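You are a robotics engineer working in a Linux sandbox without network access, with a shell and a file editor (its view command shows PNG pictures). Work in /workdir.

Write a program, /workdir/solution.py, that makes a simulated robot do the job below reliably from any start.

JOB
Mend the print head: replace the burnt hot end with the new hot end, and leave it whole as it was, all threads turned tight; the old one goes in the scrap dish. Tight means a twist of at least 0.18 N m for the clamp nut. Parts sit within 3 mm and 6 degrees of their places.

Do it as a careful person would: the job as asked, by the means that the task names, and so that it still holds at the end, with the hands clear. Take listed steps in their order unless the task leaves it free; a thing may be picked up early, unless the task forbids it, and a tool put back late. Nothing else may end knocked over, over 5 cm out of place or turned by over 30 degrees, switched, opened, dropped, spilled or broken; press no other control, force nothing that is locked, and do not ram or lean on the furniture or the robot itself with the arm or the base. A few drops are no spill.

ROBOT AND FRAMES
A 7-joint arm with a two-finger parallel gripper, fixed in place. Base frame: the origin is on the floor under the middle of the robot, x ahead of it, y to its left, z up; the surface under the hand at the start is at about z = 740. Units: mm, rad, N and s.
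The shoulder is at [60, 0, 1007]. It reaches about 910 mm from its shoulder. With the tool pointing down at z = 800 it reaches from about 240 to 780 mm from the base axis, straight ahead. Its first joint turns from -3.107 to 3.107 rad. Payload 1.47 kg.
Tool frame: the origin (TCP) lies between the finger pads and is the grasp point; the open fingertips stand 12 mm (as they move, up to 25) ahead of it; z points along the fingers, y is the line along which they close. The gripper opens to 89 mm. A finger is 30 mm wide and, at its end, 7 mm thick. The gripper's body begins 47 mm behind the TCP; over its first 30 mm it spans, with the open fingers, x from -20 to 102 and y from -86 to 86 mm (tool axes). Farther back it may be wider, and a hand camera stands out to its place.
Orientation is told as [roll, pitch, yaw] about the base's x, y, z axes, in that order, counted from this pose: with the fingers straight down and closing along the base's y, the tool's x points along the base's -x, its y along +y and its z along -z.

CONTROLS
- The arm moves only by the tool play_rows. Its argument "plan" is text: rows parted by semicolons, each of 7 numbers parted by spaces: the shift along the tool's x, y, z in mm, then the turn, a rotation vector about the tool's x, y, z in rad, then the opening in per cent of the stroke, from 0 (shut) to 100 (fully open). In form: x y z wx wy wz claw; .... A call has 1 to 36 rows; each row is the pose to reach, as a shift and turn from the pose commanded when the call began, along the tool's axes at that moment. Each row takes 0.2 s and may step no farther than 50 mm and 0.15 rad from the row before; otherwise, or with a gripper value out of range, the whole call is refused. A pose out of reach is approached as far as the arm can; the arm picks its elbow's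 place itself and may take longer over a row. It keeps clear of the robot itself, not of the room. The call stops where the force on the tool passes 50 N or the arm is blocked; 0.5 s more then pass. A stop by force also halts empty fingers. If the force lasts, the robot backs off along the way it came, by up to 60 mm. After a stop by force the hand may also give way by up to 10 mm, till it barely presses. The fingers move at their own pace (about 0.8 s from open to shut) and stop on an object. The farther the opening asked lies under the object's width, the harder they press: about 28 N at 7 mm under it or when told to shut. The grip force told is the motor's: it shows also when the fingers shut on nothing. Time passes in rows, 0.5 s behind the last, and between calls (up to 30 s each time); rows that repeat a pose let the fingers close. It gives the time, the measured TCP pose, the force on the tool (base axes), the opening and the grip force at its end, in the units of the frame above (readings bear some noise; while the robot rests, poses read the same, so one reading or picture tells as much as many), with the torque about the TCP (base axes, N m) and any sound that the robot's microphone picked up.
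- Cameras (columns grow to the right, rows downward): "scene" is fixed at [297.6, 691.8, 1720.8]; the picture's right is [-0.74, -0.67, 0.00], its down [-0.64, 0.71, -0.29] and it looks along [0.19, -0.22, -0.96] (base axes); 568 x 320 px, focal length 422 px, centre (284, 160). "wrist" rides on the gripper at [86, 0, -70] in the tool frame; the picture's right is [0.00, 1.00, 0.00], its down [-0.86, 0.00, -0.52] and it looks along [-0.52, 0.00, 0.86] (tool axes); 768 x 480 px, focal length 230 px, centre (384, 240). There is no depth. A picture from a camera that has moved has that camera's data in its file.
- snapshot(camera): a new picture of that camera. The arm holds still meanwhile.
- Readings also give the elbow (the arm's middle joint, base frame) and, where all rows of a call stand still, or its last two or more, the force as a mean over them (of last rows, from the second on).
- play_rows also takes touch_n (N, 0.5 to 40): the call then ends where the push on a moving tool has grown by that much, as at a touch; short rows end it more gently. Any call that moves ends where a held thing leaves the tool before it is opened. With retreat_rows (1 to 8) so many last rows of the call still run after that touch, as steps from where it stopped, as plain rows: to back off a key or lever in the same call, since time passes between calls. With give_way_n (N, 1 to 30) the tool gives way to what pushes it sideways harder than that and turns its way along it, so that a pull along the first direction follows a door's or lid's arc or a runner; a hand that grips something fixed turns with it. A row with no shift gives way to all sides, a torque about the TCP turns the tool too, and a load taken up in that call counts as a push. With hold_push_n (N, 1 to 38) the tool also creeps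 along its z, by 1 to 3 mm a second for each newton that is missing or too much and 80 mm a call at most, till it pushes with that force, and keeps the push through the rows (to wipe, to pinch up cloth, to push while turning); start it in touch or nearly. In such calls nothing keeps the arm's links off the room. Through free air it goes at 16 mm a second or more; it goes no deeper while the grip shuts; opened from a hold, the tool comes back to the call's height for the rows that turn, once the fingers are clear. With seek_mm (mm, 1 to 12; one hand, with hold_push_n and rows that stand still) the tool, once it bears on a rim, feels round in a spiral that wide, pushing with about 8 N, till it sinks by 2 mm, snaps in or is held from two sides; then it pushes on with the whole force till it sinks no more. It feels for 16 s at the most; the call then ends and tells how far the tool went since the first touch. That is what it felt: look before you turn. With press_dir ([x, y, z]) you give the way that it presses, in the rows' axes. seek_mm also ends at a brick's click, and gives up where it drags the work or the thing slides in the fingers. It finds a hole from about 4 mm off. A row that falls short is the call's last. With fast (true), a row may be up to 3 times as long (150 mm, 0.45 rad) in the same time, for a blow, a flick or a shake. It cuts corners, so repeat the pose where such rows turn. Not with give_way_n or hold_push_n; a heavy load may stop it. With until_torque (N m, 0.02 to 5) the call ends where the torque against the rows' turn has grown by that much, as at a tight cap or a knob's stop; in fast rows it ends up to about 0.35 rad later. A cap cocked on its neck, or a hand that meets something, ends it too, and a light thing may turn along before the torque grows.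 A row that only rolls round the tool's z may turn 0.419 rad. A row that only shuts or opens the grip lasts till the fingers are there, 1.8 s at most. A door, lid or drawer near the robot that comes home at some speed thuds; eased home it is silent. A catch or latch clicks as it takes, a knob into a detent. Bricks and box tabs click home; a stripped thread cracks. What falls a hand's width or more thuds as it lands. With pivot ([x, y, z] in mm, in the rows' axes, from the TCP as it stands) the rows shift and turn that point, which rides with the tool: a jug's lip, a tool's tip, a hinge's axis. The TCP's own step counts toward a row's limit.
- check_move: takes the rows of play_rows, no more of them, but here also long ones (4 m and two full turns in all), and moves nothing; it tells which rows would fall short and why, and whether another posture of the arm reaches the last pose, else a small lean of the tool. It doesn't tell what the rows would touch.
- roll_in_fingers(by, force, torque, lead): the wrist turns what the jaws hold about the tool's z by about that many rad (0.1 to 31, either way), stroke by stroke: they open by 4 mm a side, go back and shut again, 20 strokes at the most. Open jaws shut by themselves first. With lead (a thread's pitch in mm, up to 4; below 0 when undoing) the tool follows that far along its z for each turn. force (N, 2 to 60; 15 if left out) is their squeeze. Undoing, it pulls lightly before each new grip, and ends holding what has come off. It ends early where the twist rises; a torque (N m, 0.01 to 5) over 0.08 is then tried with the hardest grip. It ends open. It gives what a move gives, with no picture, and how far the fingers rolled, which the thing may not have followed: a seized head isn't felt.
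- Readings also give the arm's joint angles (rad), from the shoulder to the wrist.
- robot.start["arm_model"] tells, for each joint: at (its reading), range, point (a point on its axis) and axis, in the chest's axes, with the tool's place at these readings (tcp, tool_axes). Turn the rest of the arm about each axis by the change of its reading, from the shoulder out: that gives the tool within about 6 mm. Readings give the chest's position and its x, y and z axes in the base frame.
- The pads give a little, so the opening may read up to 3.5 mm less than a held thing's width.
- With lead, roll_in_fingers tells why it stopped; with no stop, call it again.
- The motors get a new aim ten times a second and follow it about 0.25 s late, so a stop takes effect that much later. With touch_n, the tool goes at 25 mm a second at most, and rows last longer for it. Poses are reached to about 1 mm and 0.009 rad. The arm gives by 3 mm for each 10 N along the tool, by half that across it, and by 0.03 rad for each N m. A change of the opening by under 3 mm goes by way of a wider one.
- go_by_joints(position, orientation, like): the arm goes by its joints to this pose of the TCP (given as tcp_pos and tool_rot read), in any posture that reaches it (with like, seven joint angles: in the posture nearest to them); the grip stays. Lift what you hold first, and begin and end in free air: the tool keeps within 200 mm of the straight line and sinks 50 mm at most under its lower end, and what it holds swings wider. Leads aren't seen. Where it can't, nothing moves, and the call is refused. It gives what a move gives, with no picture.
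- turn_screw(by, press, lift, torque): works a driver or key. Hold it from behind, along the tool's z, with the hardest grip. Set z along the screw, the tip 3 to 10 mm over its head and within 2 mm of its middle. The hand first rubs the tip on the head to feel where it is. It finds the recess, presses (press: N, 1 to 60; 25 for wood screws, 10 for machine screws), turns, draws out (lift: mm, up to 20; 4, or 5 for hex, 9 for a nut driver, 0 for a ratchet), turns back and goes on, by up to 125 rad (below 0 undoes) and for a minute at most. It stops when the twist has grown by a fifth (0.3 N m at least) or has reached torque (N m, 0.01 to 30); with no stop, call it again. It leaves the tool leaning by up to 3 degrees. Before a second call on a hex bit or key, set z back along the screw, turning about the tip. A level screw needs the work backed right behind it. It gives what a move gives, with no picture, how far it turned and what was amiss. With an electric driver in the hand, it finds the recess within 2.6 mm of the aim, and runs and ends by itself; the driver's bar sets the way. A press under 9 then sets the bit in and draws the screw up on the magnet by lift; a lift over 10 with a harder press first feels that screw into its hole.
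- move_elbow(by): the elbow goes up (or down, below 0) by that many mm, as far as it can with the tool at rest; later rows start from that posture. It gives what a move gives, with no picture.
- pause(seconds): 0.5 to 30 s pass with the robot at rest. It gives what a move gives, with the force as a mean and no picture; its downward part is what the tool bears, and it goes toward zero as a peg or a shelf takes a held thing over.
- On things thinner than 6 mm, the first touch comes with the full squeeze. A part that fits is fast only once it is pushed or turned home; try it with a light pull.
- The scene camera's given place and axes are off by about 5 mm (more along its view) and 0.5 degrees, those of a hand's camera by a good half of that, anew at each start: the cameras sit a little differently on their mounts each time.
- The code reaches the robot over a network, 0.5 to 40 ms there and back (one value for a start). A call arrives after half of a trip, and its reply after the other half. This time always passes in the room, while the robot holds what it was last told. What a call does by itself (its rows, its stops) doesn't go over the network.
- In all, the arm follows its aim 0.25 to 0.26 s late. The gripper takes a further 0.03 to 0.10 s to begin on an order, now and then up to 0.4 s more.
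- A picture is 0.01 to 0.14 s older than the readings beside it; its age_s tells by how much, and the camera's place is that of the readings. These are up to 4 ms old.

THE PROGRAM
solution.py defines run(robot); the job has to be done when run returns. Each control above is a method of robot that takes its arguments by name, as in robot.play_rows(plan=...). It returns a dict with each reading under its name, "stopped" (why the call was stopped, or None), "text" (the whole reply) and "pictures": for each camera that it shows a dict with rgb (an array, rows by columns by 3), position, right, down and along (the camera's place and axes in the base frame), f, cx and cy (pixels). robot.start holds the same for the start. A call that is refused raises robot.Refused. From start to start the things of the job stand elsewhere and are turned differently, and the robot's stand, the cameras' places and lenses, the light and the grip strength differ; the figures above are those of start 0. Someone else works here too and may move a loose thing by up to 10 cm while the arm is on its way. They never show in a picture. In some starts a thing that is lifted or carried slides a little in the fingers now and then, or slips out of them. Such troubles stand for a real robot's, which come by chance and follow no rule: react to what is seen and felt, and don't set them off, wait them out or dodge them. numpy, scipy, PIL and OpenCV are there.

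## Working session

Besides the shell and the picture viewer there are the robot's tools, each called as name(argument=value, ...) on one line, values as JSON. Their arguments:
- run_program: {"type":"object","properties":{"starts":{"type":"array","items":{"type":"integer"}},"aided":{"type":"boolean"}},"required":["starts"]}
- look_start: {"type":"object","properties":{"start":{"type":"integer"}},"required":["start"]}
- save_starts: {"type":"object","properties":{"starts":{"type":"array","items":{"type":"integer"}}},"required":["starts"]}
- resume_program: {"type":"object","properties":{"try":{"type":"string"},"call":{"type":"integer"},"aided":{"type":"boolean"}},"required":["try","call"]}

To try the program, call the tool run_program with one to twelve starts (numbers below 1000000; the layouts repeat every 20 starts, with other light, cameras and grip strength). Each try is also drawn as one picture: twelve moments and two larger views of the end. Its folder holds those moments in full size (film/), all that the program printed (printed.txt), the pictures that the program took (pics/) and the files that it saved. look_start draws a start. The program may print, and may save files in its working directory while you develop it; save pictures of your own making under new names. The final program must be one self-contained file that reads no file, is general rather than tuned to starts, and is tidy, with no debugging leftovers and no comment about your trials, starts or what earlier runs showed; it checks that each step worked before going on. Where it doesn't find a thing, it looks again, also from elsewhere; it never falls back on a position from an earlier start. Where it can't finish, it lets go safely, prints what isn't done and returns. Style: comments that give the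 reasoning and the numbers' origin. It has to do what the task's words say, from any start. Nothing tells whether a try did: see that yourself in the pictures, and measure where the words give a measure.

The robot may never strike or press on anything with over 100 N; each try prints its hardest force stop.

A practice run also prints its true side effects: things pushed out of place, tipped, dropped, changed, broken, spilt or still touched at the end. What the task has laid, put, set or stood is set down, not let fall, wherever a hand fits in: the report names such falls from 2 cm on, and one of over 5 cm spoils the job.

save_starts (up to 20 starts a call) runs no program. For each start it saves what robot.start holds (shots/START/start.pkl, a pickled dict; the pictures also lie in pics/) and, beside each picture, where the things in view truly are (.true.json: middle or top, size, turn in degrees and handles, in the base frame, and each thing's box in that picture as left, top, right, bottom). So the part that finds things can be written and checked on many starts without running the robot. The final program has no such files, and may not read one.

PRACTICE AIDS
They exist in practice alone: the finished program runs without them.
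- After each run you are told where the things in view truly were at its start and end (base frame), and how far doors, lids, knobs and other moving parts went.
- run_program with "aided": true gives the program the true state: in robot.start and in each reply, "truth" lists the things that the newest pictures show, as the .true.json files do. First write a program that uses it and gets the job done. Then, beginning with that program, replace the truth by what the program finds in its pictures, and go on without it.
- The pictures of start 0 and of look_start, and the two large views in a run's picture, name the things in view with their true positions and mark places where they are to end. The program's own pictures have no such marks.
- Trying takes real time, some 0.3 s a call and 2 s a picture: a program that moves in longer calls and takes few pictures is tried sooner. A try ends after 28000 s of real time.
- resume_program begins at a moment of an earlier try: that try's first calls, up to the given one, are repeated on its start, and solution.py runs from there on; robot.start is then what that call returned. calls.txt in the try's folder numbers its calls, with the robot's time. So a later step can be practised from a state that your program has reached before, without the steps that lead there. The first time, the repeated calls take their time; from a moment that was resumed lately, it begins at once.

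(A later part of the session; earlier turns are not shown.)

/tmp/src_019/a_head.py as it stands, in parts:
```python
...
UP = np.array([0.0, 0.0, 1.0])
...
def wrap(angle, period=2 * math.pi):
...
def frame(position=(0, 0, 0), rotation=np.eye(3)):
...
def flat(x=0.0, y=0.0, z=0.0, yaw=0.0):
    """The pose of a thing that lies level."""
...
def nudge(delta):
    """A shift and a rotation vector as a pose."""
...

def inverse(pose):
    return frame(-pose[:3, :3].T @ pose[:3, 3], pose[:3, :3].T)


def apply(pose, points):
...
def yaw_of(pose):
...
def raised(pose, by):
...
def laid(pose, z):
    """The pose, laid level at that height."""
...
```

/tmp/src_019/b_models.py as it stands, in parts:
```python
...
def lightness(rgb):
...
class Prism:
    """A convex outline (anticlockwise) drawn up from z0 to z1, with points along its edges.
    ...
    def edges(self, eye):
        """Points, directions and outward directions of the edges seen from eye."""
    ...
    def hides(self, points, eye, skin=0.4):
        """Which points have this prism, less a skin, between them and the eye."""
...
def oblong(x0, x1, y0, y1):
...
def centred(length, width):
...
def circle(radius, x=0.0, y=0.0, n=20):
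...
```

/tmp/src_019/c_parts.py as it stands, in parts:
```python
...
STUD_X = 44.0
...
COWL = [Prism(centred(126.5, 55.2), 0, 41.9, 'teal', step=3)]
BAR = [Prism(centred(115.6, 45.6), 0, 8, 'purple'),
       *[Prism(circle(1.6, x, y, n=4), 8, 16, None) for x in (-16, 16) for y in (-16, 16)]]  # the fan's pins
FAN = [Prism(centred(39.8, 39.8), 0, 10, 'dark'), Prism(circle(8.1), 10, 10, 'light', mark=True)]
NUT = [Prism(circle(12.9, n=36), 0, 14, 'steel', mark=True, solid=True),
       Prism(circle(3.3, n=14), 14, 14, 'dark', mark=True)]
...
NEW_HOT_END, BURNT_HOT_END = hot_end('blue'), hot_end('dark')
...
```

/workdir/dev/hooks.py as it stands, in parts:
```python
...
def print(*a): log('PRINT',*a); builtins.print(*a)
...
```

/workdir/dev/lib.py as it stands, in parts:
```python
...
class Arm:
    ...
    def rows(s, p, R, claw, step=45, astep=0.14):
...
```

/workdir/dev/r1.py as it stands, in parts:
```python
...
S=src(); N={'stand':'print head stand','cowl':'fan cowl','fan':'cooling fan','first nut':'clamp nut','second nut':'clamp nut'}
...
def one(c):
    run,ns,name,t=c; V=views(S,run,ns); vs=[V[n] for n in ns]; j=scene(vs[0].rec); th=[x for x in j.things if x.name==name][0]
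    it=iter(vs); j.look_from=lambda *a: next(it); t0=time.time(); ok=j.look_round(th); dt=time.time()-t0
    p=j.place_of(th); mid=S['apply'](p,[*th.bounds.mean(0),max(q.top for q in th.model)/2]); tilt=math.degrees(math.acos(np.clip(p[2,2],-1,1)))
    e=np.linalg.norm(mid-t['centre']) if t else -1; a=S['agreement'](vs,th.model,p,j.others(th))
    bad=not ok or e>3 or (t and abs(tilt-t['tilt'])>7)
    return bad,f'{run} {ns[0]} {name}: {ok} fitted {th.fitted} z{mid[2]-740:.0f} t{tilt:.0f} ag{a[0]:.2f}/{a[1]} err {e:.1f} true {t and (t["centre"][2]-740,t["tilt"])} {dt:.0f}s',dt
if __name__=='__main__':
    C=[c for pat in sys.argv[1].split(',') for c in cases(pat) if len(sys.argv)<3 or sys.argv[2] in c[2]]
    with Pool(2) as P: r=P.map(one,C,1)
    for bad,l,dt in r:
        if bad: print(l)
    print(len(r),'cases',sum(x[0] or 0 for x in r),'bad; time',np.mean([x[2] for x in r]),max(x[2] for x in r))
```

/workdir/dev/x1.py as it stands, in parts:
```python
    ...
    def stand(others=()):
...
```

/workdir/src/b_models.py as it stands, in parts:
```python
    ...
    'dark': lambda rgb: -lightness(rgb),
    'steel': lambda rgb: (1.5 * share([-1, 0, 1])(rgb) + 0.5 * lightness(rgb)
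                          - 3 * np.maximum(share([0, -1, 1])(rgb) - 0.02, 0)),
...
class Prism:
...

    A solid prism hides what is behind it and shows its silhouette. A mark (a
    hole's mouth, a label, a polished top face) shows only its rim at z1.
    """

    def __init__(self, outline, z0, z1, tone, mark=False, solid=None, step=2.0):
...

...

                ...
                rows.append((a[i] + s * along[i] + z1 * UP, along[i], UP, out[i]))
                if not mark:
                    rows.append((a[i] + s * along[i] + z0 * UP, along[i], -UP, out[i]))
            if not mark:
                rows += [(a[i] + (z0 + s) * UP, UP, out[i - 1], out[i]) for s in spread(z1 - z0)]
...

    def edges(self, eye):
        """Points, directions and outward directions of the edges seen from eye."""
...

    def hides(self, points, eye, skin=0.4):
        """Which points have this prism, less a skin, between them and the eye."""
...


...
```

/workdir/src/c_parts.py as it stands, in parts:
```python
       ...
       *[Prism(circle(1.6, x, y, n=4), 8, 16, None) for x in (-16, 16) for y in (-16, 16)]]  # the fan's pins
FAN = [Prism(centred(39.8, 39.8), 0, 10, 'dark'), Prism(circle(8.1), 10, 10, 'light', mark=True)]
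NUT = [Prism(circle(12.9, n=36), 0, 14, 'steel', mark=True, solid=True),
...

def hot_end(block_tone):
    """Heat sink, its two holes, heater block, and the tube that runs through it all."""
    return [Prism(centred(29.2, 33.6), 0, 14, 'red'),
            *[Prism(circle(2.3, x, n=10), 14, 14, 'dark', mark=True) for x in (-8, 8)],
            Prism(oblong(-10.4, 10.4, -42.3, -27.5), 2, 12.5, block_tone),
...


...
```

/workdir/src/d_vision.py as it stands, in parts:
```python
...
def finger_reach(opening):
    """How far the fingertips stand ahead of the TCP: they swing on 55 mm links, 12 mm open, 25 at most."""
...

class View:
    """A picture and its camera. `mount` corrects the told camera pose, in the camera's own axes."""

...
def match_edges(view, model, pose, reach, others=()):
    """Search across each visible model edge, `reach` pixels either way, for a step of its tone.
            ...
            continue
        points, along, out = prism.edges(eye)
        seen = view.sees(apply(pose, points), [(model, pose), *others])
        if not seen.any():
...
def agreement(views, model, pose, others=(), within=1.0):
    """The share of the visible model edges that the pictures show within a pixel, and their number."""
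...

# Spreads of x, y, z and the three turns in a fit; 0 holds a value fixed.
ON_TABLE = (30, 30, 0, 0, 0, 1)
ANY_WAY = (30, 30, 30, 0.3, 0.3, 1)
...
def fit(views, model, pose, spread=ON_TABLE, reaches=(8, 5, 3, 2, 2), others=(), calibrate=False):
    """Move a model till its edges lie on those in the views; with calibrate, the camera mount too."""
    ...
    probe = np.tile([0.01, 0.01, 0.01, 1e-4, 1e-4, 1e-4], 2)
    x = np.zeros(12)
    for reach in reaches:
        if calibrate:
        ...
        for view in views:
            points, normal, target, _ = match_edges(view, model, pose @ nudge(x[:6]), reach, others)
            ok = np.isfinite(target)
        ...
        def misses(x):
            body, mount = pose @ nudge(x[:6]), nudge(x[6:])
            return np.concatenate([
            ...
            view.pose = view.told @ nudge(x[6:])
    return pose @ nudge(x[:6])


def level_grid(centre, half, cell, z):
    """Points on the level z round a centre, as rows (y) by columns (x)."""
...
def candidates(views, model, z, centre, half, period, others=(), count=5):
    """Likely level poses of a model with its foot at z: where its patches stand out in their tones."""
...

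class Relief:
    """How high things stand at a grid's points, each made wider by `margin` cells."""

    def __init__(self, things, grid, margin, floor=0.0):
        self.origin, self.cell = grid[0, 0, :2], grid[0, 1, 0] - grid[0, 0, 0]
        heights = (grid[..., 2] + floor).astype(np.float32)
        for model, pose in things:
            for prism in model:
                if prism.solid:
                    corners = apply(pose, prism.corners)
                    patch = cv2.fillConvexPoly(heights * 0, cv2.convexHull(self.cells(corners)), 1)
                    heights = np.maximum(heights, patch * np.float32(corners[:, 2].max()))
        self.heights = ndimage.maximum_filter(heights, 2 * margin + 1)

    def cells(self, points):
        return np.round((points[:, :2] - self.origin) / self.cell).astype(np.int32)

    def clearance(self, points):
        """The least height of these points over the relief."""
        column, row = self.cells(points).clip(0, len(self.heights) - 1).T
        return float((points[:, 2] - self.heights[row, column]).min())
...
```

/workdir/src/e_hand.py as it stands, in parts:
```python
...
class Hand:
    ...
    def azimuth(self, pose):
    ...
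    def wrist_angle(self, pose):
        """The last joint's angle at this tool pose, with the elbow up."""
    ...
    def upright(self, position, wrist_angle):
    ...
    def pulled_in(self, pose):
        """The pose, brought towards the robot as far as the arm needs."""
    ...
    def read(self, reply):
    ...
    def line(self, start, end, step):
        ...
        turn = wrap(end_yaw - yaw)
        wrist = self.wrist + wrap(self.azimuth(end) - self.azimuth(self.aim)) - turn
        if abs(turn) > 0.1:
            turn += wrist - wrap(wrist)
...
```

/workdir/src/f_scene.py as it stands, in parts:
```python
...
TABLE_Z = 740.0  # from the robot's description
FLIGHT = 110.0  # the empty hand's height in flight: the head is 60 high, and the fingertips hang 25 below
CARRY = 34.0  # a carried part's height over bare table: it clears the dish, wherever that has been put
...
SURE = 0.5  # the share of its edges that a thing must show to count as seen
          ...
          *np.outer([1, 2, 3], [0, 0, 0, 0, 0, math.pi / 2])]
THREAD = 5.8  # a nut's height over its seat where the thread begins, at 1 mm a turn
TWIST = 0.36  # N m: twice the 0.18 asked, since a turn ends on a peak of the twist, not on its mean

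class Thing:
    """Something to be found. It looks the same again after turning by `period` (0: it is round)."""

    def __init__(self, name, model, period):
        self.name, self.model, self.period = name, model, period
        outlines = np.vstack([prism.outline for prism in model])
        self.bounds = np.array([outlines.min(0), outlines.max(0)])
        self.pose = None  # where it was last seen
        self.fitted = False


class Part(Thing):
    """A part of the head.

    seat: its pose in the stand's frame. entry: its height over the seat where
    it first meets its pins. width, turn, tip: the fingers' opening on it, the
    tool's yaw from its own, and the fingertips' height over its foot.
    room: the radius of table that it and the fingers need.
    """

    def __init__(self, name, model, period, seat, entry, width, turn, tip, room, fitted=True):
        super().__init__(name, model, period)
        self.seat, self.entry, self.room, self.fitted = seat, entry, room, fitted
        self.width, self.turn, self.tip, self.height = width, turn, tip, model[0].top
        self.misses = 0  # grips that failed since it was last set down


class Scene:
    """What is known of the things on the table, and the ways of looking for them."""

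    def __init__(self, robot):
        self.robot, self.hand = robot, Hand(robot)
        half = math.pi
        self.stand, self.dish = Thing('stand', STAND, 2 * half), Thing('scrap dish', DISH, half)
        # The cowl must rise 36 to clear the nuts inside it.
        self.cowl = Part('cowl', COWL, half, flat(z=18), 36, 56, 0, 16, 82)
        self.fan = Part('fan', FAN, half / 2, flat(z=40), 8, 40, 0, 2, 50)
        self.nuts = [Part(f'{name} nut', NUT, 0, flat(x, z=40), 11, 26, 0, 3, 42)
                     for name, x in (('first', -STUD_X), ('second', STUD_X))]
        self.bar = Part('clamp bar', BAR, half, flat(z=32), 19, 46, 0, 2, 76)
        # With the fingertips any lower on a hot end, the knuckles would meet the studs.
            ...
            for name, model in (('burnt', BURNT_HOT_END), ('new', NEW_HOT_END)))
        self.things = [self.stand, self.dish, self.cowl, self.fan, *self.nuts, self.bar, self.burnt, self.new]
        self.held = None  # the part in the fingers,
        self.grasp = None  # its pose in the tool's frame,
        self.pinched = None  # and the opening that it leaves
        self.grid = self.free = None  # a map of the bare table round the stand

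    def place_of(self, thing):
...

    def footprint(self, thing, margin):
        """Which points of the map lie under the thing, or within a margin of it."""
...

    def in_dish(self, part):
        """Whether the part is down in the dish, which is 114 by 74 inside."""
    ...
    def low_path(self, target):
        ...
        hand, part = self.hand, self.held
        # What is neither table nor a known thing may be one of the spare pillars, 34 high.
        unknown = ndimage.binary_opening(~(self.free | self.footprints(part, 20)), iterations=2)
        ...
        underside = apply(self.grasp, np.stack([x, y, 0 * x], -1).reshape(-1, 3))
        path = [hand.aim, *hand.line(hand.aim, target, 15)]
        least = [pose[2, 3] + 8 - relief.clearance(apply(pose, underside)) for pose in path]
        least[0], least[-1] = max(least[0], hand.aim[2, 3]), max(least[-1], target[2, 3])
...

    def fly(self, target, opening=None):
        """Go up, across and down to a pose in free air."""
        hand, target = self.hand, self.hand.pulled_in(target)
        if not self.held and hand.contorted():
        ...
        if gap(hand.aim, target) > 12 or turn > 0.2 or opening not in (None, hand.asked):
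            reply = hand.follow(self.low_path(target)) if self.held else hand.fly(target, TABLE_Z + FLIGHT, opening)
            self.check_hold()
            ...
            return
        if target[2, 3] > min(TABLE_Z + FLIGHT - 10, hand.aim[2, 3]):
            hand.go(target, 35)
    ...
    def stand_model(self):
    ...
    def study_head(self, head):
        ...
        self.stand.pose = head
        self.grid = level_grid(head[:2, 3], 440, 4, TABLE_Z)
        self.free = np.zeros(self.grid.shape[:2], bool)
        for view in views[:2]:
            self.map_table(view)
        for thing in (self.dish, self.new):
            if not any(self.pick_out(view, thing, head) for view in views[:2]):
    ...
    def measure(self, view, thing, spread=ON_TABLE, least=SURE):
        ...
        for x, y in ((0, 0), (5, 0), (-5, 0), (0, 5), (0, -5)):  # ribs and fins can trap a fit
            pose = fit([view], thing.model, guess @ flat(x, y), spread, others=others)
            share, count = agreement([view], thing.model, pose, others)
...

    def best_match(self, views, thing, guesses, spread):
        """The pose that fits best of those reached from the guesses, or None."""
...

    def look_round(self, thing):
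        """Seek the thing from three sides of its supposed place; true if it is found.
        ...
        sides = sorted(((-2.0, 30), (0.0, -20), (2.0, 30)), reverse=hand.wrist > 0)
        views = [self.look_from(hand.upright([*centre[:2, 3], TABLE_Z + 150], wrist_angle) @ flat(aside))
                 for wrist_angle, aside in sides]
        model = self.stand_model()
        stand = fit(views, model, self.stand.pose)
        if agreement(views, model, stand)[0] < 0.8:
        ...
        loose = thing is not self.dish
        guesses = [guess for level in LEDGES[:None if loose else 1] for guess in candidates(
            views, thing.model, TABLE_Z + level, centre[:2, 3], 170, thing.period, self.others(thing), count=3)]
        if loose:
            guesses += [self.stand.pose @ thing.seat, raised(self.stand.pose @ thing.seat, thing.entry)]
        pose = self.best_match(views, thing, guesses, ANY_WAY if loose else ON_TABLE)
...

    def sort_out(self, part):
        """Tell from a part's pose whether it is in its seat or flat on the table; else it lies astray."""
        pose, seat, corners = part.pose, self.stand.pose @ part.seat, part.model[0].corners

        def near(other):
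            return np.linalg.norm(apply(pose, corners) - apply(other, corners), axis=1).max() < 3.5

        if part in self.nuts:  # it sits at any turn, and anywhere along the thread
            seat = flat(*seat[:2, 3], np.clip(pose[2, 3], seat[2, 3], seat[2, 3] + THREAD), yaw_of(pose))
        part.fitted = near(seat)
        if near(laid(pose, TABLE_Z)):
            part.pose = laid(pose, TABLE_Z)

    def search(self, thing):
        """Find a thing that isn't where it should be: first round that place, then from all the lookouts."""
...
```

View /tmp/m.png

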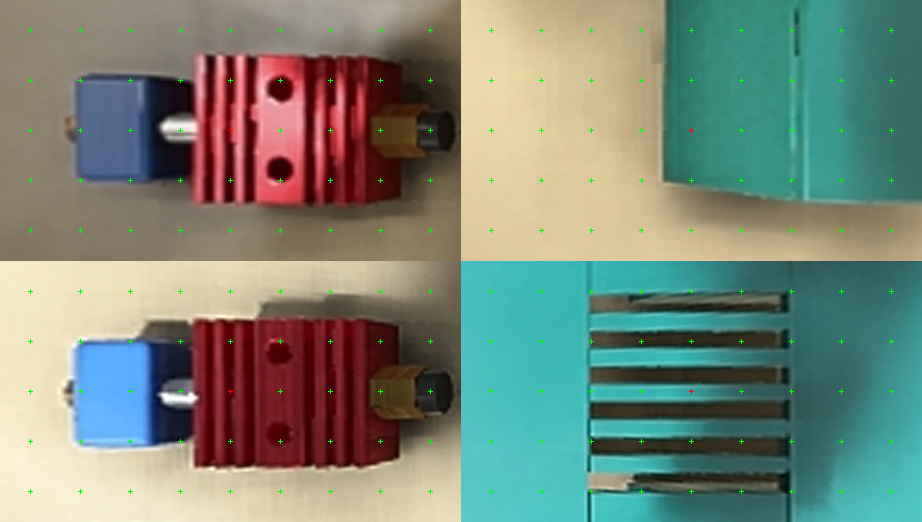

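```bash
cd /workdir && cp -r src /tmp/src_021 && python3 - <<'E'
def edit(path,*pairs):
    s=open(path).read()
    for p in pairs:
        if len(p)==2:
            assert s.count(p[0])>=1,(path,p[0]); s=s.replace(p[0],p[1])
        else:
            a=s.index(p[0]); b=s.index(p[1],a) if p[1] else len(s); s=s[:a]+p[2]+s[b:]
    open(path,'w').write(s)
open('dev/ed.py','w').write('''def edit(path,*pairs):
    s=open(path).read()
    for p in pairs:
        if len(p)==2:
            assert s.count(p[0])>=1,(path,p[0]); s=s.replace(p[0],p[1])
        else:
            a=s.index(p[0]); b=s.index(p[1],a) if p[1] else len(s); s=s[:a]+p[2]+s[b:]
    open(path,'w').write(s)
''')
edit('src/a_head.py',('def inverse(pose):','''def turning(a, b):
    """The least turn that takes the direction a to b, as a pose."""
    axis = np.cross(a, b)
    sine = np.linalg.norm(axis)
    return nudge([0, 0, 0, *axis * math.atan2(sine, np.dot(a, b)) / max(sine, 1e-9)])


def about(point, motion):
    """The motion, done about this point instead of the origin."""
    return frame(point) @ motion @ inverse(frame(point))


def inverse(pose):'''),
('def inverse(pose):\n    return frame(-pose[:3, :3].T @ pose[:3, 3], pose[:3, :3].T)','def inverse(pose):\n    return frame(-pose[:3, :3].T @ pose[:3, 3], pose[:3, :3].T)'))
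edit('src/b_models.py',
("    'steel': lambda","    'slot': lambda rgb: -lightness(rgb) - share([-1, 0.5, 0.5])(rgb),\n    'steel': lambda"),
('''    A solid prism hides what is behind it and shows its silhouette. A mark (a
    hole's mouth, a label, a polished top face) shows only its rim at z1.
''','''    A solid prism hides what is behind it and shows its silhouette. A mark (a
    hole, a label) shows only the rim of its near end. Polished metal is both:
    it is solid, but only its faces that look up stand out.
'''),
('''                if not mark:
                    rows.append((a[i] + s * along[i] + z0 * UP, along[i], -UP, out[i]))
''','''                rows.append((a[i] + s * along[i] + z0 * UP, along[i], -UP, out[i]))
'''),
('    def edges(self, eye):','    def hides(','''    def edges(self, eye, up):
        """Points, directions and outward directions of the edges seen from eye."""
        a, b = (((eye - self.points) * face).sum(1) > 0 for face in (self.face_a, self.face_b))
        if not self.mark:
            rim, out = a != b, self.face_a + self.face_b
        elif self.solid:
            a, b = a & (self.face_a @ up > 0.6), b & (self.face_b @ up > 0.6)
            rim, out = a != b, np.where(a[:, None], self.face_b, self.face_a)
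        else:
            rim, out = a, self.face_b
        return self.points[rim], self.along[rim], out[rim]

'''))
edit('src/c_parts.py',
('NUT = [','def hot_end','''NUT = [Prism(circle(12.9, n=36), 4.8, 14, 'steel', mark=True, solid=True),  # wheel, bore, boss
       Prism(circle(3.3, n=14), 0, 14, 'dark', mark=True), Prism(circle(7.6, n=12), 0, 4.8, None)]
# Too faint to measure by, the grille and the boss's gleam still tell which way up their parts lie.
GRILLE = [Prism(oblong(-19, 19, y - 1.7, y + 1.7), 42, 42, 'slot', mark=True, step=5)
          for y in (-10.9, -3.6, 3.6, 10.9)]
BOSS = [Prism(circle(7.6, n=20), 0, 4.8, 'steel', mark=True, solid=True)]


'''),
("circle(2.3, x, n=10), 14, 14,","circle(2.3, x, n=10), 0, 14,"),
("Prism(circle(8.1), 10, 10, 'light', mark=True)]","Prism(circle(8.1), 10, 10, 'light', mark=True)]  # with label"))
edit('src/d_vision.py',
("prism.edges(eye)","prism.edges(eye, pose[2, :3])"),
("# Spreads of x, y, z and the three turns in a fit; 0 holds a value fixed.","# Spreads of x, y, z and the three turns in a fit, along level axes; 0 holds a value fixed."),
("    x = np.zeros(12)\n","    x, level = np.zeros(12), laid(pose, pose[2, 3])\n\n    def moved(x):\n        return level @ nudge(x[:6]) @ inverse(level) @ pose\n\n"),
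("match_edges(view, model, pose @ nudge(x[:6]), reach, others)","match_edges(view, model, moved(x), reach, others)"),
("body, mount = pose @ nudge(x[:6]), nudge(x[6:])","body, mount = moved(x), nudge(x[6:])"),
("    return pose @ nudge(x[:6])","    return moved(x)"),
('class Relief:',None,'''class Relief:
    """How high things stand over a map's grid, on a 1 mm raster, each made wider by a margin."""

    def __init__(self, things, grid, margin, floor=0.0):
        self.origin = grid[0, 0, :2]
        ground = (grid[..., 2] + floor).astype(np.float32).repeat(CELL, 0).repeat(CELL, 1)
        heights = np.zeros_like(ground)
        solids = [apply(pose, prism.corners) for model, pose in things for prism in model if prism.solid]
        for corners in sorted(solids, key=lambda corners: corners[:, 2].max()):
            cv2.fillConvexPoly(heights, cv2.convexHull(self.cells(corners)), corners[:, 2].max())
        self.heights = ndimage.maximum_filter(np.maximum(heights, ground), 2 * margin + 1)

    def cells(self, points):
        return np.round(points[..., :2] - self.origin).astype(np.int32)

    def clearance(self, points):
        """The least height over the relief of a set of points, or of each of several sets."""
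        cells = self.cells(points).clip(0, len(self.heights) - 1)
        return (points[..., 2] - self.heights[cells[..., 1], cells[..., 0]]).min(-1)
'''),
("def level_grid(","CELL = 4  # mm to a cell of the table's map\n\n\ndef level_grid("),
("class View:",'''def lattice(xs, ys, zs):
    return np.stack(np.meshgrid(xs, ys, zs), -1).reshape(-1, 3).astype(float)


def hand_points(width, opening):
    """Points on the hand's outside, in the tool frame, while the fingers close from the opening to the width."""
    ys = np.arange(width / 2 + 1.5, opening / 2 + 32, 2.5)
    finger = np.vstack([lattice(np.arange(-16, 17, 4), ys, 0), lattice([-16, 16], ys, [-10, -20])])
    # A finger is 7 thick at its tip, 15 from 20 mm back, and its link 33 from 42 back.
    finger[:, 2] += (finger_reach(width) - 20 * (finger[:, 1] > opening / 2 + 8)
                     - 22 * (finger[:, 1] > opening / 2 + 15))
    body = lattice(np.linspace(-20, 102, 12), np.linspace(-86, 86, 15), -47)  # as described
    wrist = lattice(-50, [-40, 0, 40], np.arange(-100, -260, -20))  # a tube of about 100
    return np.vstack([finger, finger * [1, -1, 1], body, wrist])


class View:'''))
edit('src/e_hand.py',
('''        wrist = self.wrist + wrap(self.azimuth(end) - self.azimuth(self.aim)) - turn
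''','''        wrist = (self.wrist + wrap(self.wrist_angle(start) - self.wrist)
                 + wrap(self.azimuth(end) - self.azimuth(start)) - turn)
'''))

s=open('src/f_scene.py').read()
a=s.index('class Thing:'); b=s.index('class Scene:')
things='''class Thing:
    """Something to be found. It looks the same again after turning by `period` (0: it is round)."""

    def __init__(self, name, model, period, marks=()):
        self.name, self.model, self.period, self.marks = name, model, period, marks
        self.corners = np.vstack([prism.corners for prism in model])
        self.centre = model[0].corners.mean(0)
        self.pose = None  # where it was last seen
        self.fitted = False


class Hold:
    """A way to take a part: the fingers close over `width` along the y axis of `pose`, in the part's frame.

    The pads can bear as far as `length` along x and `height` along z, but not within `gap` of the middle.
    """

    def __init__(self, pose, width, length, height, gap=0):
        self.pose, self.width = pose, width
        self.steps = max(1.5, length / 16), max(1.5, height / 8)
        self.face, self.tips = (self.spots(length + more, height + more) for more in (0, 15))
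        self.face = self.face[np.abs(self.face[:, 0]) >= gap]

    def spots(self, *halves):
        xs, zs = (step * np.arange(-(half // step), half // step + 1) for half, step in zip(halves, self.steps))
        return lattice(xs, 0, zs)

    def cover(self, axes):
        """How well (0 to 1) a pad with these axes covers the face, for each spot of its tip in `tips`."""
        x, _, z = ((self.face - self.tips[:, None]) @ axes).transpose(2, 0, 1)
        enough = min(0.7 * len(self.face), 300 / np.prod(self.steps))  # a strip of 30 by 10
        return np.minimum(((np.abs(x) < 14) & (z < -0.5) & (z > -34)).sum(1) / enough, 1)


class Part(Thing):
    """A part of the head.

    holds: the ways to take it, the one for fitting first. seat: its pose in the
    stand's frame. entry: its height over the seat where it first meets its pins.
    tip: the fingertips' height over its foot in fitting. room: the radius of
    table that it and the fingers need.
    """

    def __init__(self, name, model, period, holds, seat, entry, tip, room, marks=()):
        super().__init__(name, model, period, marks)
        self.holds, self.seat, self.entry, self.tip, self.room = holds, seat, entry, tip, room
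        self.width, self.fitted = holds[0].width, True
        self.misses = 0  # grips that failed since it was last set down

    def underside(self, pose):
        """The direction in its own frame that would point down once it had settled from this pose."""
        down = -pose[2, :3]
        if not self.period and abs(down[2]) < 0.7:
            return down * [1, 1, 0] / math.hypot(*down[:2])
        return np.sign(down) * np.eye(3)[np.abs(down).argmax()]

    def settled(self, pose, down=None):
        """The pose, turned the least way till this direction points down, and set on the table."""
        down = self.underside(pose) if down is None else down
        pose = about(apply(pose, self.centre), turning(pose[:3, :3] @ down, -UP)) @ pose
        return raised(pose, TABLE_Z - apply(pose, self.corners)[:, 2].min())

    def near(self, pose, other, within):
        corners = self.model[0].corners
        return np.linalg.norm(apply(pose, corners) - apply(other, corners), axis=1).max() < within


'''
s=s[:a]+things+s[b:]
open('src/f_scene.py','w').write(s)
edit('src/f_scene.py',
('FLIGHT = 110.0','CARRY = ',''),
("        # The cowl must rise 36","        self.things = [",'''        rolled = nudge([0, 0, 0, half / 2, 0, 0])  # to close on top and bottom
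        # The cowl is hollow and has a notch in either side. It must rise 36 to clear the nuts inside it.
        holds = [Hold(flat(z=21), 56, 63, 21, gap=16), Hold(flat(z=21) @ rolled, 42, 63, 28, gap=40)]
        self.cowl = Part('cowl', COWL, half, holds, flat(z=18), 36, 16, 82, GRILLE)
        self.fan = Part('fan', FAN, half / 2, [Hold(flat(z=5), 40, 20, 5)], flat(z=40), 8, 2, 50)
        holds = [Hold(flat(z=9.4), 26, 2, 4.6)]
        self.nuts = [Part(f'{name} nut', NUT, 0, holds, flat(x, z=40), 11, 3, 42, BOSS)
                     for name, x in (('first', -STUD_X), ('second', STUD_X))]
        holds = [Hold(flat(z=4), 46, 58, 4), Hold(flat(z=4) @ rolled, 8, 58, 23, gap=36)]
        self.bar = Part('clamp bar', BAR, half, holds, flat(z=32), 19, 2, 76)
        # A hot end is taken by its heat sink, or from nozzle to tube's end.
        # With the fingertips any lower than 7.5, the knuckles would meet the studs.
        holds = [Hold(flat(z=7, yaw=-half / 2), 30, 17, 7), Hold(flat(0, -10, 7), 79, 2, 2)]
        self.burnt, self.new = (Part(f'{name} hot end', model, 2 * half, holds, flat(z=18), 9, 7.5, 65)
                                for name, model in (('burnt', BURNT_HOT_END), ('new', NEW_HOT_END)))
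        self.new.fitted = False
'''),
('''        self.pinched = None  # and the opening that it leaves
''','''        self.pinched = None  # the opening that it leaves,
        self.down = None  # and the side on which that grip can set it down
'''),
("    def footprint(self, thing, margin):","    def in_dish(",'''    def footprints(self, margin, but=None):
        """Which points of the map lie under a known thing, or within a margin of it."""
        return Relief(self.others(but), self.grid, margin).heights[::CELL, ::CELL] > TABLE_Z

    def relief(self, part, margin, least=0.0):
        """All that is in this part's way. What is neither table nor known may be a spare pillar, 34 high."""
        unknown = ndimage.binary_opening(~(self.free | self.footprints(18)), iterations=2)
        return Relief(self.others(part), self.grid, margin, np.where(unknown, 40, least))

    def rests(self, part):
        """Whether the part lies on the table, on whichever side."""
        return not part.fitted and part.near(part.pose, part.settled(part.pose), 1)

    def on_table(self, part):
        """Whether it lies there the right way up."""
        return self.rests(part) and part.pose[2, 2] > 0.9

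'''),
("        # What is neither table nor a known thing","        path = [hand.aim",'''        relief = self.relief(part, 14, CARRY - 8)
        hull = lattice(*np.linspace(part.corners.min(0), part.corners.max(0), 9).T)
        points = np.vstack([apply(self.grasp, hull), hand_points(self.pinched, self.pinched)])
'''),
("apply(pose, underside)","apply(pose, points)"),
("    def fly(self, target, opening=None):",'''    def flight_level(self):
        """The empty hand's height in flight: 50 over the head (60 high) or a part that stands on end."""
        tops = [apply(pose, model[0].corners)[:, 2].max() for model, pose in self.others(self.held)]
        return max([TABLE_Z + 60, *tops]) + 50

    def fly(self, target, opening=None):'''),
("hand, target = self.hand, self.hand.pulled_in(target)","hand, target, level = self.hand, self.hand.pulled_in(target), self.flight_level()"),
("hand.fly(target, TABLE_Z + FLIGHT, opening)","hand.fly(target, level, opening)"),
("min(TABLE_Z + FLIGHT - 10, hand.aim[2, 3])","min(level - 10, hand.aim[2, 3])"),
("level_grid(head[:2, 3], 440, 4, TABLE_Z)","level_grid(head[:2, 3], 440, CELL, TABLE_Z)"),
("pose = fit([view], thing.model, guess @ flat(x, y), spread, others=others)","pose = fit([view], thing.model, flat(x, y) @ guess if guess[2, 2] < 0.5 else guess @ flat(x, y), spread, others=others)"),
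("    def best_match(","    def look_round(",'''    def guesses(self, views, thing, centre, half, levels, count):
        """Likely poses of the thing round a centre: level ones and, if it may have fallen, those on edge."""
        ways = [(thing.model, thing.period, np.eye(4))]
        if isinstance(thing, Part) and thing.pose is not None:
            for down in np.eye(3)[:1 + (thing.period > 2)]:  # a nut or the fan has only one kind of edge
                pose = raised(thing.settled(frame(-thing.centre), down), -TABLE_Z)
                x, y, z = apply(pose, thing.model[0].corners).max(0)
                ways.append(([Prism(centred(2 * x, 2 * y), 0, z, thing.model[0].tone)], math.pi, pose))
        return [guess @ pose for model, period, pose in ways for level in levels for guess in candidates(
            views, model, TABLE_Z + level, centre[:2, 3], half, period, self.others(thing), count)]

    def best_match(self, views, thing, guesses, spread):
        """The pose that fits best of those reached from the guesses, or None."""
        others, fits = self.others(thing), []
        twins = [pose for model, pose in others if np.array_equal(model[0].outline, thing.model[0].outline)]
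        # The spare nuts lie where the first look showed no table.
        spares = self.relief(thing, 0) if thing in self.nuts else None

        def weigh(guess):
            pose = fit(views, thing.model, guess, spread, (10, 6, 4, 3, 2, 2), others)
            share, count = agreement(views, thing.model, pose, others)
            marked, marks = agreement(views, thing.marks, pose, [*others, (thing.model, pose)])
            taken = any(np.linalg.norm(pose[:3, 3] - twin[:3, 3]) < 12 for twin in twins)
            buried = (apply(pose, thing.corners)[:, 2].min() < TABLE_Z - 8
                      or spares and spares.clearance(apply(pose, [thing.centre])) < -20)
            if count >= 12 * len(views) and not taken and not buried:
                # By number as well as share: a pose half inside the stand borrows a few of its edges.
                fits.append((count * (share - 0.3) + marks * (marked - 0.3), share, pose))
                fits.sort(key=lambda entry: -entry[0])

        def vary(leaders, moves):
            for _, _, pose in fits[:leaders]:
                for move in moves:
                    weigh(pose @ about(thing.centre, nudge(move)))

        for guess in guesses:
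            weigh(guess)
        # A fallen part may lie aslant, or with a patch on a like colour, or the other way up.
        for leaders in (3, 1, 1) if spread is ANY_WAY else ():
            if fits and fits[0][1] < 0.75:
                vary(leaders, SHAKES)
            vary(leaders, FLIPS)
        return next((pose for _, share, pose in fits if share > SURE), None)

    def pick_out(self, view, thing, centre):
        """Seek the thing on the table in one view from afar; true if it is found."""
        if thing is self.stand:
            pose = self.spot_stand(view, thing.pose, 200)
        else:
            size = np.abs(thing.corners[:, :2]).max()
            # The leaflet's drawings have no table round them.
            guesses = [guess for guess in self.guesses([view], thing, centre, 440, [0], 8)
                       if self.bare_share(guess, size + 10, size + 40) > 0.25]
            pose = self.best_match([view], thing, guesses, ON_TABLE)
        if pose is not None:
            thing.pose, thing.fitted = pose, False
        return pose is not None

'''),
("        views = [self.look_from(hand.upright([*centre[:2, 3], TABLE_Z + 150]","        model = self.stand_model()\n        stand",'''        over = [*apply(centre, thing.centre)[:2], self.flight_level() + 40]
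        views = [self.look_from(hand.upright(over, wrist_angle) @ flat(aside)) for wrist_angle, aside in sides]
'''),
("        guesses = [guess for level in LEDGES","        if loose:\n            guesses +=","        guesses = self.guesses(views, thing, centre, 170, LEDGES if loose else [0], 3)\n"),
("    def sort_out(","    def search(",'''    def sort_out(self, part):
        """Tell from a part's pose whether it is in its seat or rests on the table; else it lies astray."""
        pose, seat = part.pose, self.stand.pose @ part.seat
        if part in (self.burnt, self.new) and pose[2, 2] < 0:  # a hot end's two faces are alike
            pose = pose @ about(part.centre, nudge([0, 0, 0, 0, math.pi, 0]))
        turn = yaw_of(seat) - yaw_of(pose)
        if pose[2, 2] > 0.5:  # of its like turns, the one nearest to that in the head
            pose = pose @ flat(yaw=turn - (wrap(turn, part.period) if part.period else 0))
        if part in self.nuts:  # it may sit anywhere along the thread
            seat = raised(seat, np.clip(pose[2, 3] - seat[2, 3], 0, THREAD))
        part.fitted = part.near(pose, seat, 3.5)
        part.pose = part.settled(pose) if part.near(pose, part.settled(pose), 3.5) else pose

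'''),
("            self.map_table(view)\n            if self.pick_out(view, thing, view.pose)","            if thing.pose is None:  # later, fallen parts would get onto the map\n                self.map_table(view)\n            if self.pick_out(view, thing, view.pose)"),
("THREAD = 5.8","FLIPS = math.pi * np.eye(6)[3:5]\nTHREAD = 5.8"))
s=open('src/f_scene.py').read()
s=s.replace("pose = fit([view], thing.model, flat(x, y) @ guess if guess[2, 2] < 0.5 else guess @ flat(x, y), spread, others=others)","pose = fit([view], thing.model, frame(guess[:3, :3] @ [x, y, 0] * [1, 1, 0]) @ guess, spread, others=others)")
open('src/f_scene.py','w').write(s)
edit('dev/r1.py',("    it=iter(vs);","    j.grid=S['level_grid'](j.stand.pose[:2,3],440,4,740); j.free=cv2.imread(f'/workdir/runs/{run}/free.png',0)[::-1]>0; th.pose=j.place_of(th)\n    it=iter(vs);"),
("[*th.bounds.mean(0),max(q.top for q in th.model)/2]","(th.corners.min(0)+th.corners.max(0))/2"),
("    bad=not ok or e>3 or (t and abs(tilt-t['tilt'])>7)","    tt=t and (min(t['tilt'],180-t['tilt']) if 'hot' in name else t['tilt'])\n    bad=not ok or e>(7 if th.fitted else 3) or (t and abs(tilt-tt)>9) or (not t and tilt>9)"),
("if len(sys.argv)<3 or sys.argv[2] in c[2]]","if len(sys.argv)<3 or sys.argv[2] in c[2] or sys.argv[2]=='odd' and (not c[3] or c[3]['tilt']>60)]"),
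("        if bad: print(l)","        if bad or 'odd' in sys.argv: print('BAD' if bad else '   ',l)"))
E
time OMP_NUM_THREADS=1 OPENBLAS_NUM_THREADS=1 timeout 570 python3 dev/r1.py '019_*,020_*,021_start107' odd
```

```text
BAD 019_start41 247 first nut: True fitted False z69 t87 ag0.51/39 err 138.1 true (53.0, 90) 15s
    019_start42 25 cowl: True fitted False z21 t180 ag0.85/444 err 0.8 true (21.0, 180) 10s
    019_start42 85 first nut: True fitted False z7 t180 ag0.94/150 err 0.4 true (7.0, 180) 13s
    019_start42 209 burnt hot end: True fitted False z7 t0 ag0.91/404 err 0.3 true (7.0, 180) 20s
    019_start42 219 burnt hot end: True fitted False z7 t0 ag0.93/403 err 1.2 true (7.0, 180) 22s
    019_start43 156 second nut: True fitted False z7 t180 ag0.98/150 err 0.5 true (7.0, 180) 7s
    019_start43 175 second nut: True fitted False z7 t180 ag0.99/150 err 0.8 true (7.0, 180) 8s
BAD 019_start43 215 second nut: True fitted False z7 t180 ag0.99/150 err -1.0 true None 7s
BAD 019_start43 244 clamp bar: True fitted False z50 t48 ag0.89/505 err -1.0 true None 11s
BAD 019_start43 273 burnt hot end: True fitted False z13 t27 ag0.87/400 err -1.0 true None 20s
BAD 019_start43 317 new hot end: True fitted False z28 t17 ag0.93/400 err -1.0 true None 21s
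BAD 019_start43 402 first nut: True fitted False z12 t151 ag0.99/150 err -1.0 true None 7s
    019_start43 442 first nut: True fitted False z7 t180 ag0.98/150 err 0.3 true (7.0, 180) 7s
    019_start45 38 cowl: True fitted False z21 t180 ag0.82/444 err 0.4 true (21.0, 180) 13s
    019_start45 105 second nut: True fitted False z7 t180 ag0.98/150 err 0.9 true (7.0, 180) 13s
    019_start45 125 second nut: True fitted False z7 t180 ag0.83/150 err 0.3 true (7.0, 180) 11s
BAD 019_start45 145 second nut: True fitted False z7 t180 ag0.85/150 err -1.0 true None 14s
    019_start45 354 second nut: True fitted False z7 t180 ag0.95/150 err 0.2 true (7.0, 180) 9s
    019_start46 23 cowl: True fitted False z21 t180 ag0.87/436 err 0.8 true (21.0, 180) 9s
    019_start48 23 cowl: True fitted False z30 t172 ag0.87/359 err 0.5 true (30.0, 172) 9s
BAD 019_start48 145 burnt hot end: True fitted False z10 t66 ag0.51/259 err 21.3 true (22.0, 159) 33s
BAD 020_start50 51 fan: True fitted False z11 t19 ag0.84/330 err 0.5 true (11.0, 162) 10s
BAD 020_start50 88 first nut: True fitted False z13 t90 ag0.68/106 err -1.0 true None 14s
BAD 020_start51 78 first nut: True fitted False z4 t13 ag0.64/66 err 152.0 true (53.0, 90) 14s
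    020_start52 115 second nut: True fitted False z7 t180 ag0.91/150 err 0.2 true (7.0, 180) 7s
    020_start52 136 second nut: True fitted False z7 t180 ag0.95/150 err 0.6 true (7.0, 180) 12s
BAD 020_start52 160 second nut: True fitted False z7 t180 ag0.94/150 err -1.0 true None 10s
    020_start52 486 second nut: True fitted False z7 t180 ag0.94/150 err 0.5 true (7.0, 180) 8s
    020_start54 165 second nut: True fitted False z7 t180 ag1.00/150 err 0.2 true (7.0, 180) 8s
BAD 020_start54 186 second nut: True fitted False z7 t180 ag0.97/150 err -1.0 true None 8s
    020_start54 210 second nut: True fitted False z7 t180 ag1.00/150 err 0.8 true (7.0, 180) 9s
BAD 020_start55 63 first nut: True fitted False z54 t125 ag0.64/83 err 326.6 true (13.0, 90) 14s
BAD 020_start56 89 second nut: True fitted False z12 t30 ag0.60/50 err 1444.4 true (-727.0, 90) 15s
BAD 020_start56 99 second nut: True fitted False z4 t11 ag0.56/66 err -1.0 true None 13s
    021_start107 218 fan: True fitted False z5 t0 ag0.87/330 err -1.0 true None 11s
BAD 021_start107 249 cowl: True fitted False z28 t90 ag0.93/431 err -1.0 true None 12s
36 cases 17 bad; time 12.319716036319733 33.44942831993103
real	3m51.885s
user	7m20.225s
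sys	0m2.754s
```

```bash
cd /workdir && ls src dev && wc -l src/*.py && cat src/a_head.py src/b_*.py
```

```text
dev:
build.sh
e1.py
e2.py
e3.py
e4.py
e5.py
e6.py
e7.py
ed.py
geo.py
hooks.py
lib.py
m1.py
mont.py
mount1.npy
r1.py
slips.py
t1.py
t10.py
t11.py
t2.py
t3.py
t4.py
t5.py
t6.py
t7.py
t8.py
t9.py
util.py
x0.py
x1.py
x2.py
y1.py
y2.py
y3.py
y4.py

src:
a_head.py
b_models.py
c_parts.py
d_vision.py
e_hand.py
f_scene.py
g_job.py
   85 src/a_head.py
   97 src/b_models.py
   41 src/c_parts.py
  269 src/d_vision.py
  195 src/e_hand.py
  435 src/f_scene.py
  447 src/g_job.py
 1569 total
"""Swap the hot end of a print head.

The leaflet's order of assembly is hot end, clamp bar, two nuts, fan, cowl. The
program takes these off in reverse, lays them on free table, puts the burnt hot
end into the scrap dish and builds the head up again round the new one.

Every part is measured in the hand camera by fitting the edges of a small solid
model. Lengths are mm, angles rad, poses 4 x 4 matrices in the base frame.
"""
import math
import re

import cv2
import numpy as np
from scipy import ndimage
from scipy.spatial.transform import Rotation

# ------------------------------------------------------------------ geometry

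UP = np.array([0.0, 0.0, 1.0])
TOOL_DOWN = np.diag([-1.0, 1.0, -1.0])  # the tool's axes at roll = pitch = yaw = 0


def wrap(angle, period=2 * math.pi):
    return (angle + period / 2) % period - period / 2


def frame(position=(0, 0, 0), rotation=np.eye(3)):
    pose = np.eye(4)
    pose[:3, :3], pose[:3, 3] = rotation, position
    return pose


def flat(x=0.0, y=0.0, z=0.0, yaw=0.0):
    """The pose of a thing that lies level."""
    c, s = math.cos(yaw), math.sin(yaw)
    return frame((x, y, z), [[c, -s, 0], [s, c, 0], [0, 0, 1]])


def nudge(delta):
    """A shift and a rotation vector as a pose."""
    return frame(delta[:3], Rotation.from_rotvec(delta[3:]).as_matrix())


def turning(a, b):
    """The least turn that takes the direction a to b, as a pose."""
    axis = np.cross(a, b)
    sine = np.linalg.norm(axis)
    return nudge([0, 0, 0, *axis * math.atan2(sine, np.dot(a, b)) / max(sine, 1e-9)])


def about(point, motion):
    """The motion, done about this point instead of the origin."""
    return frame(point) @ motion @ inverse(frame(point))


def inverse(pose):
    return frame(-pose[:3, :3].T @ pose[:3, 3], pose[:3, :3].T)


def apply(pose, points):
    return np.asarray(points, float) @ pose[:3, :3].T + pose[:3, 3]


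def yaw_of(pose):
    return math.atan2(pose[1, 0], pose[0, 0])


def tilt_of(pose):
    return math.acos(min(1.0, abs(pose[2, 2])))


def raised(pose, by):
    return flat(z=by) @ pose


def laid(pose, z):
    """The pose, laid level at that height."""
    return flat(*pose[:2, 3], z, yaw_of(pose))


def gap(a, b):
    """The level distance between two poses."""
    return float(np.linalg.norm(a[:2, 3] - b[:2, 3]))


# -------------------------------------------------------------------- models

def share(weights):
    """A colour measure that is a share of the brightness, so that shade leaves it alone."""
    return lambda rgb: rgb @ np.array(weights, np.float32) / (rgb.sum(-1) + 30)


def lightness(rgb):
    return 0.25 * np.log(rgb.sum(-1) + 60)


# Each tone is higher on its paint than on the beige table and the grey metal.
TONES = {
    'teal': share([-1, 0.5, 0.5]),
    'purple': share([0, -1, 1]),
    'red': share([1, -1, 0]),
    'blue': share([-1, 0, 1]),
    'yellow': share([0.5, 0.5, -1]),
    'light': lightness,
    'dark': lambda rgb: -lightness(rgb),
    'slot': lambda rgb: -lightness(rgb) - share([-1, 0.5, 0.5])(rgb),
    'steel': lambda rgb: (1.5 * share([-1, 0, 1])(rgb) + 0.5 * lightness(rgb)
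                          - 3 * np.maximum(share([0, -1, 1])(rgb) - 0.02, 0)),
}


class Prism:
    """A convex outline (anticlockwise) drawn up from z0 to z1, with points along its edges.

    A solid prism hides what is behind it and shows its silhouette. A mark (a
    hole, a label) shows only the rim of its near end. Polished metal is both:
    it is solid, but only its faces that look up stand out.
    """

    def __init__(self, outline, z0, z1, tone, mark=False, solid=None, step=2.0):
        self.outline, self.top, self.tone, self.mark = np.array(outline, float), z1, tone, mark
        self.solid = not mark if solid is None else solid
        a = np.c_[np.array(outline, float), np.zeros(len(outline))]
        side = np.roll(a, -1, 0) - a
        length = np.linalg.norm(side, axis=1)
        along = side / length[:, None]
        out = np.cross(along, UP)
        self.normals = np.vstack([out, UP, -UP])
        self.offsets = np.r_[(out * a).sum(1), z1, -z0]
        self.corners = np.vstack([a + z0 * UP, a + z1 * UP])

        def spread(span):
            # Long edges keep 1 mm from their ends, where corners are rounded.
            n = max(1, round(span / step))
            inset = 1.0 if span > 6 else 0.0
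            return inset + (np.arange(n) + 0.5) / n * (span - 2 * inset)

        rows = []  # point, direction, and the normals of the two faces that meet there
        for i in range(len(a)):
            for s in spread(length[i]):
                rows.append((a[i] + s * along[i] + z1 * UP, along[i], UP, out[i]))
                rows.append((a[i] + s * along[i] + z0 * UP, along[i], -UP, out[i]))
            if not mark:
                rows += [(a[i] + (z0 + s) * UP, UP, out[i - 1], out[i]) for s in spread(z1 - z0)]
        self.points, self.along, self.face_a, self.face_b = np.array(rows).transpose(1, 0, 2)

    def edges(self, eye, up):
        """Points, directions and outward directions of the edges seen from eye."""
        a, b = (((eye - self.points) * face).sum(1) > 0 for face in (self.face_a, self.face_b))
        if not self.mark:
            rim, out = a != b, self.face_a + self.face_b
        elif self.solid:
            a, b = a & (self.face_a @ up > 0.6), b & (self.face_b @ up > 0.6)
            rim, out = a != b, np.where(a[:, None], self.face_b, self.face_a)
        else:
            rim, out = a, self.face_b
        return self.points[rim], self.along[rim], out[rim]

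    def hides(self, points, eye, skin=0.4):
        """Which points have this prism, less a skin, between them and the eye."""
        depth = points @ self.normals.T - self.offsets + skin
        rate = (eye - points) @ self.normals.T
        cross = -depth / np.where(np.abs(rate) < 1e-9, 1e-9, rate)
        enter = np.where(rate < 0, cross, 0).max(1)
        leave = np.where(rate >= 0, cross, 1).min(1)
        return np.maximum(enter, 0) < np.minimum(leave, 1)


def oblong(x0, x1, y0, y1):
    return [(x0, y0), (x1, y0), (x1, y1), (x0, y1)]


def centred(length, width):
    return oblong(-length / 2, length / 2, -width / 2, width / 2)


def circle(radius, x=0.0, y=0.0, n=20):
    r = radius / math.cos(math.pi / n)  # the sides' middles lie on the circle
    return [(x + r * math.cos(2 * math.pi * k / n), y + r * math.sin(2 * math.pi * k / n))
            for k in range(n)]
```

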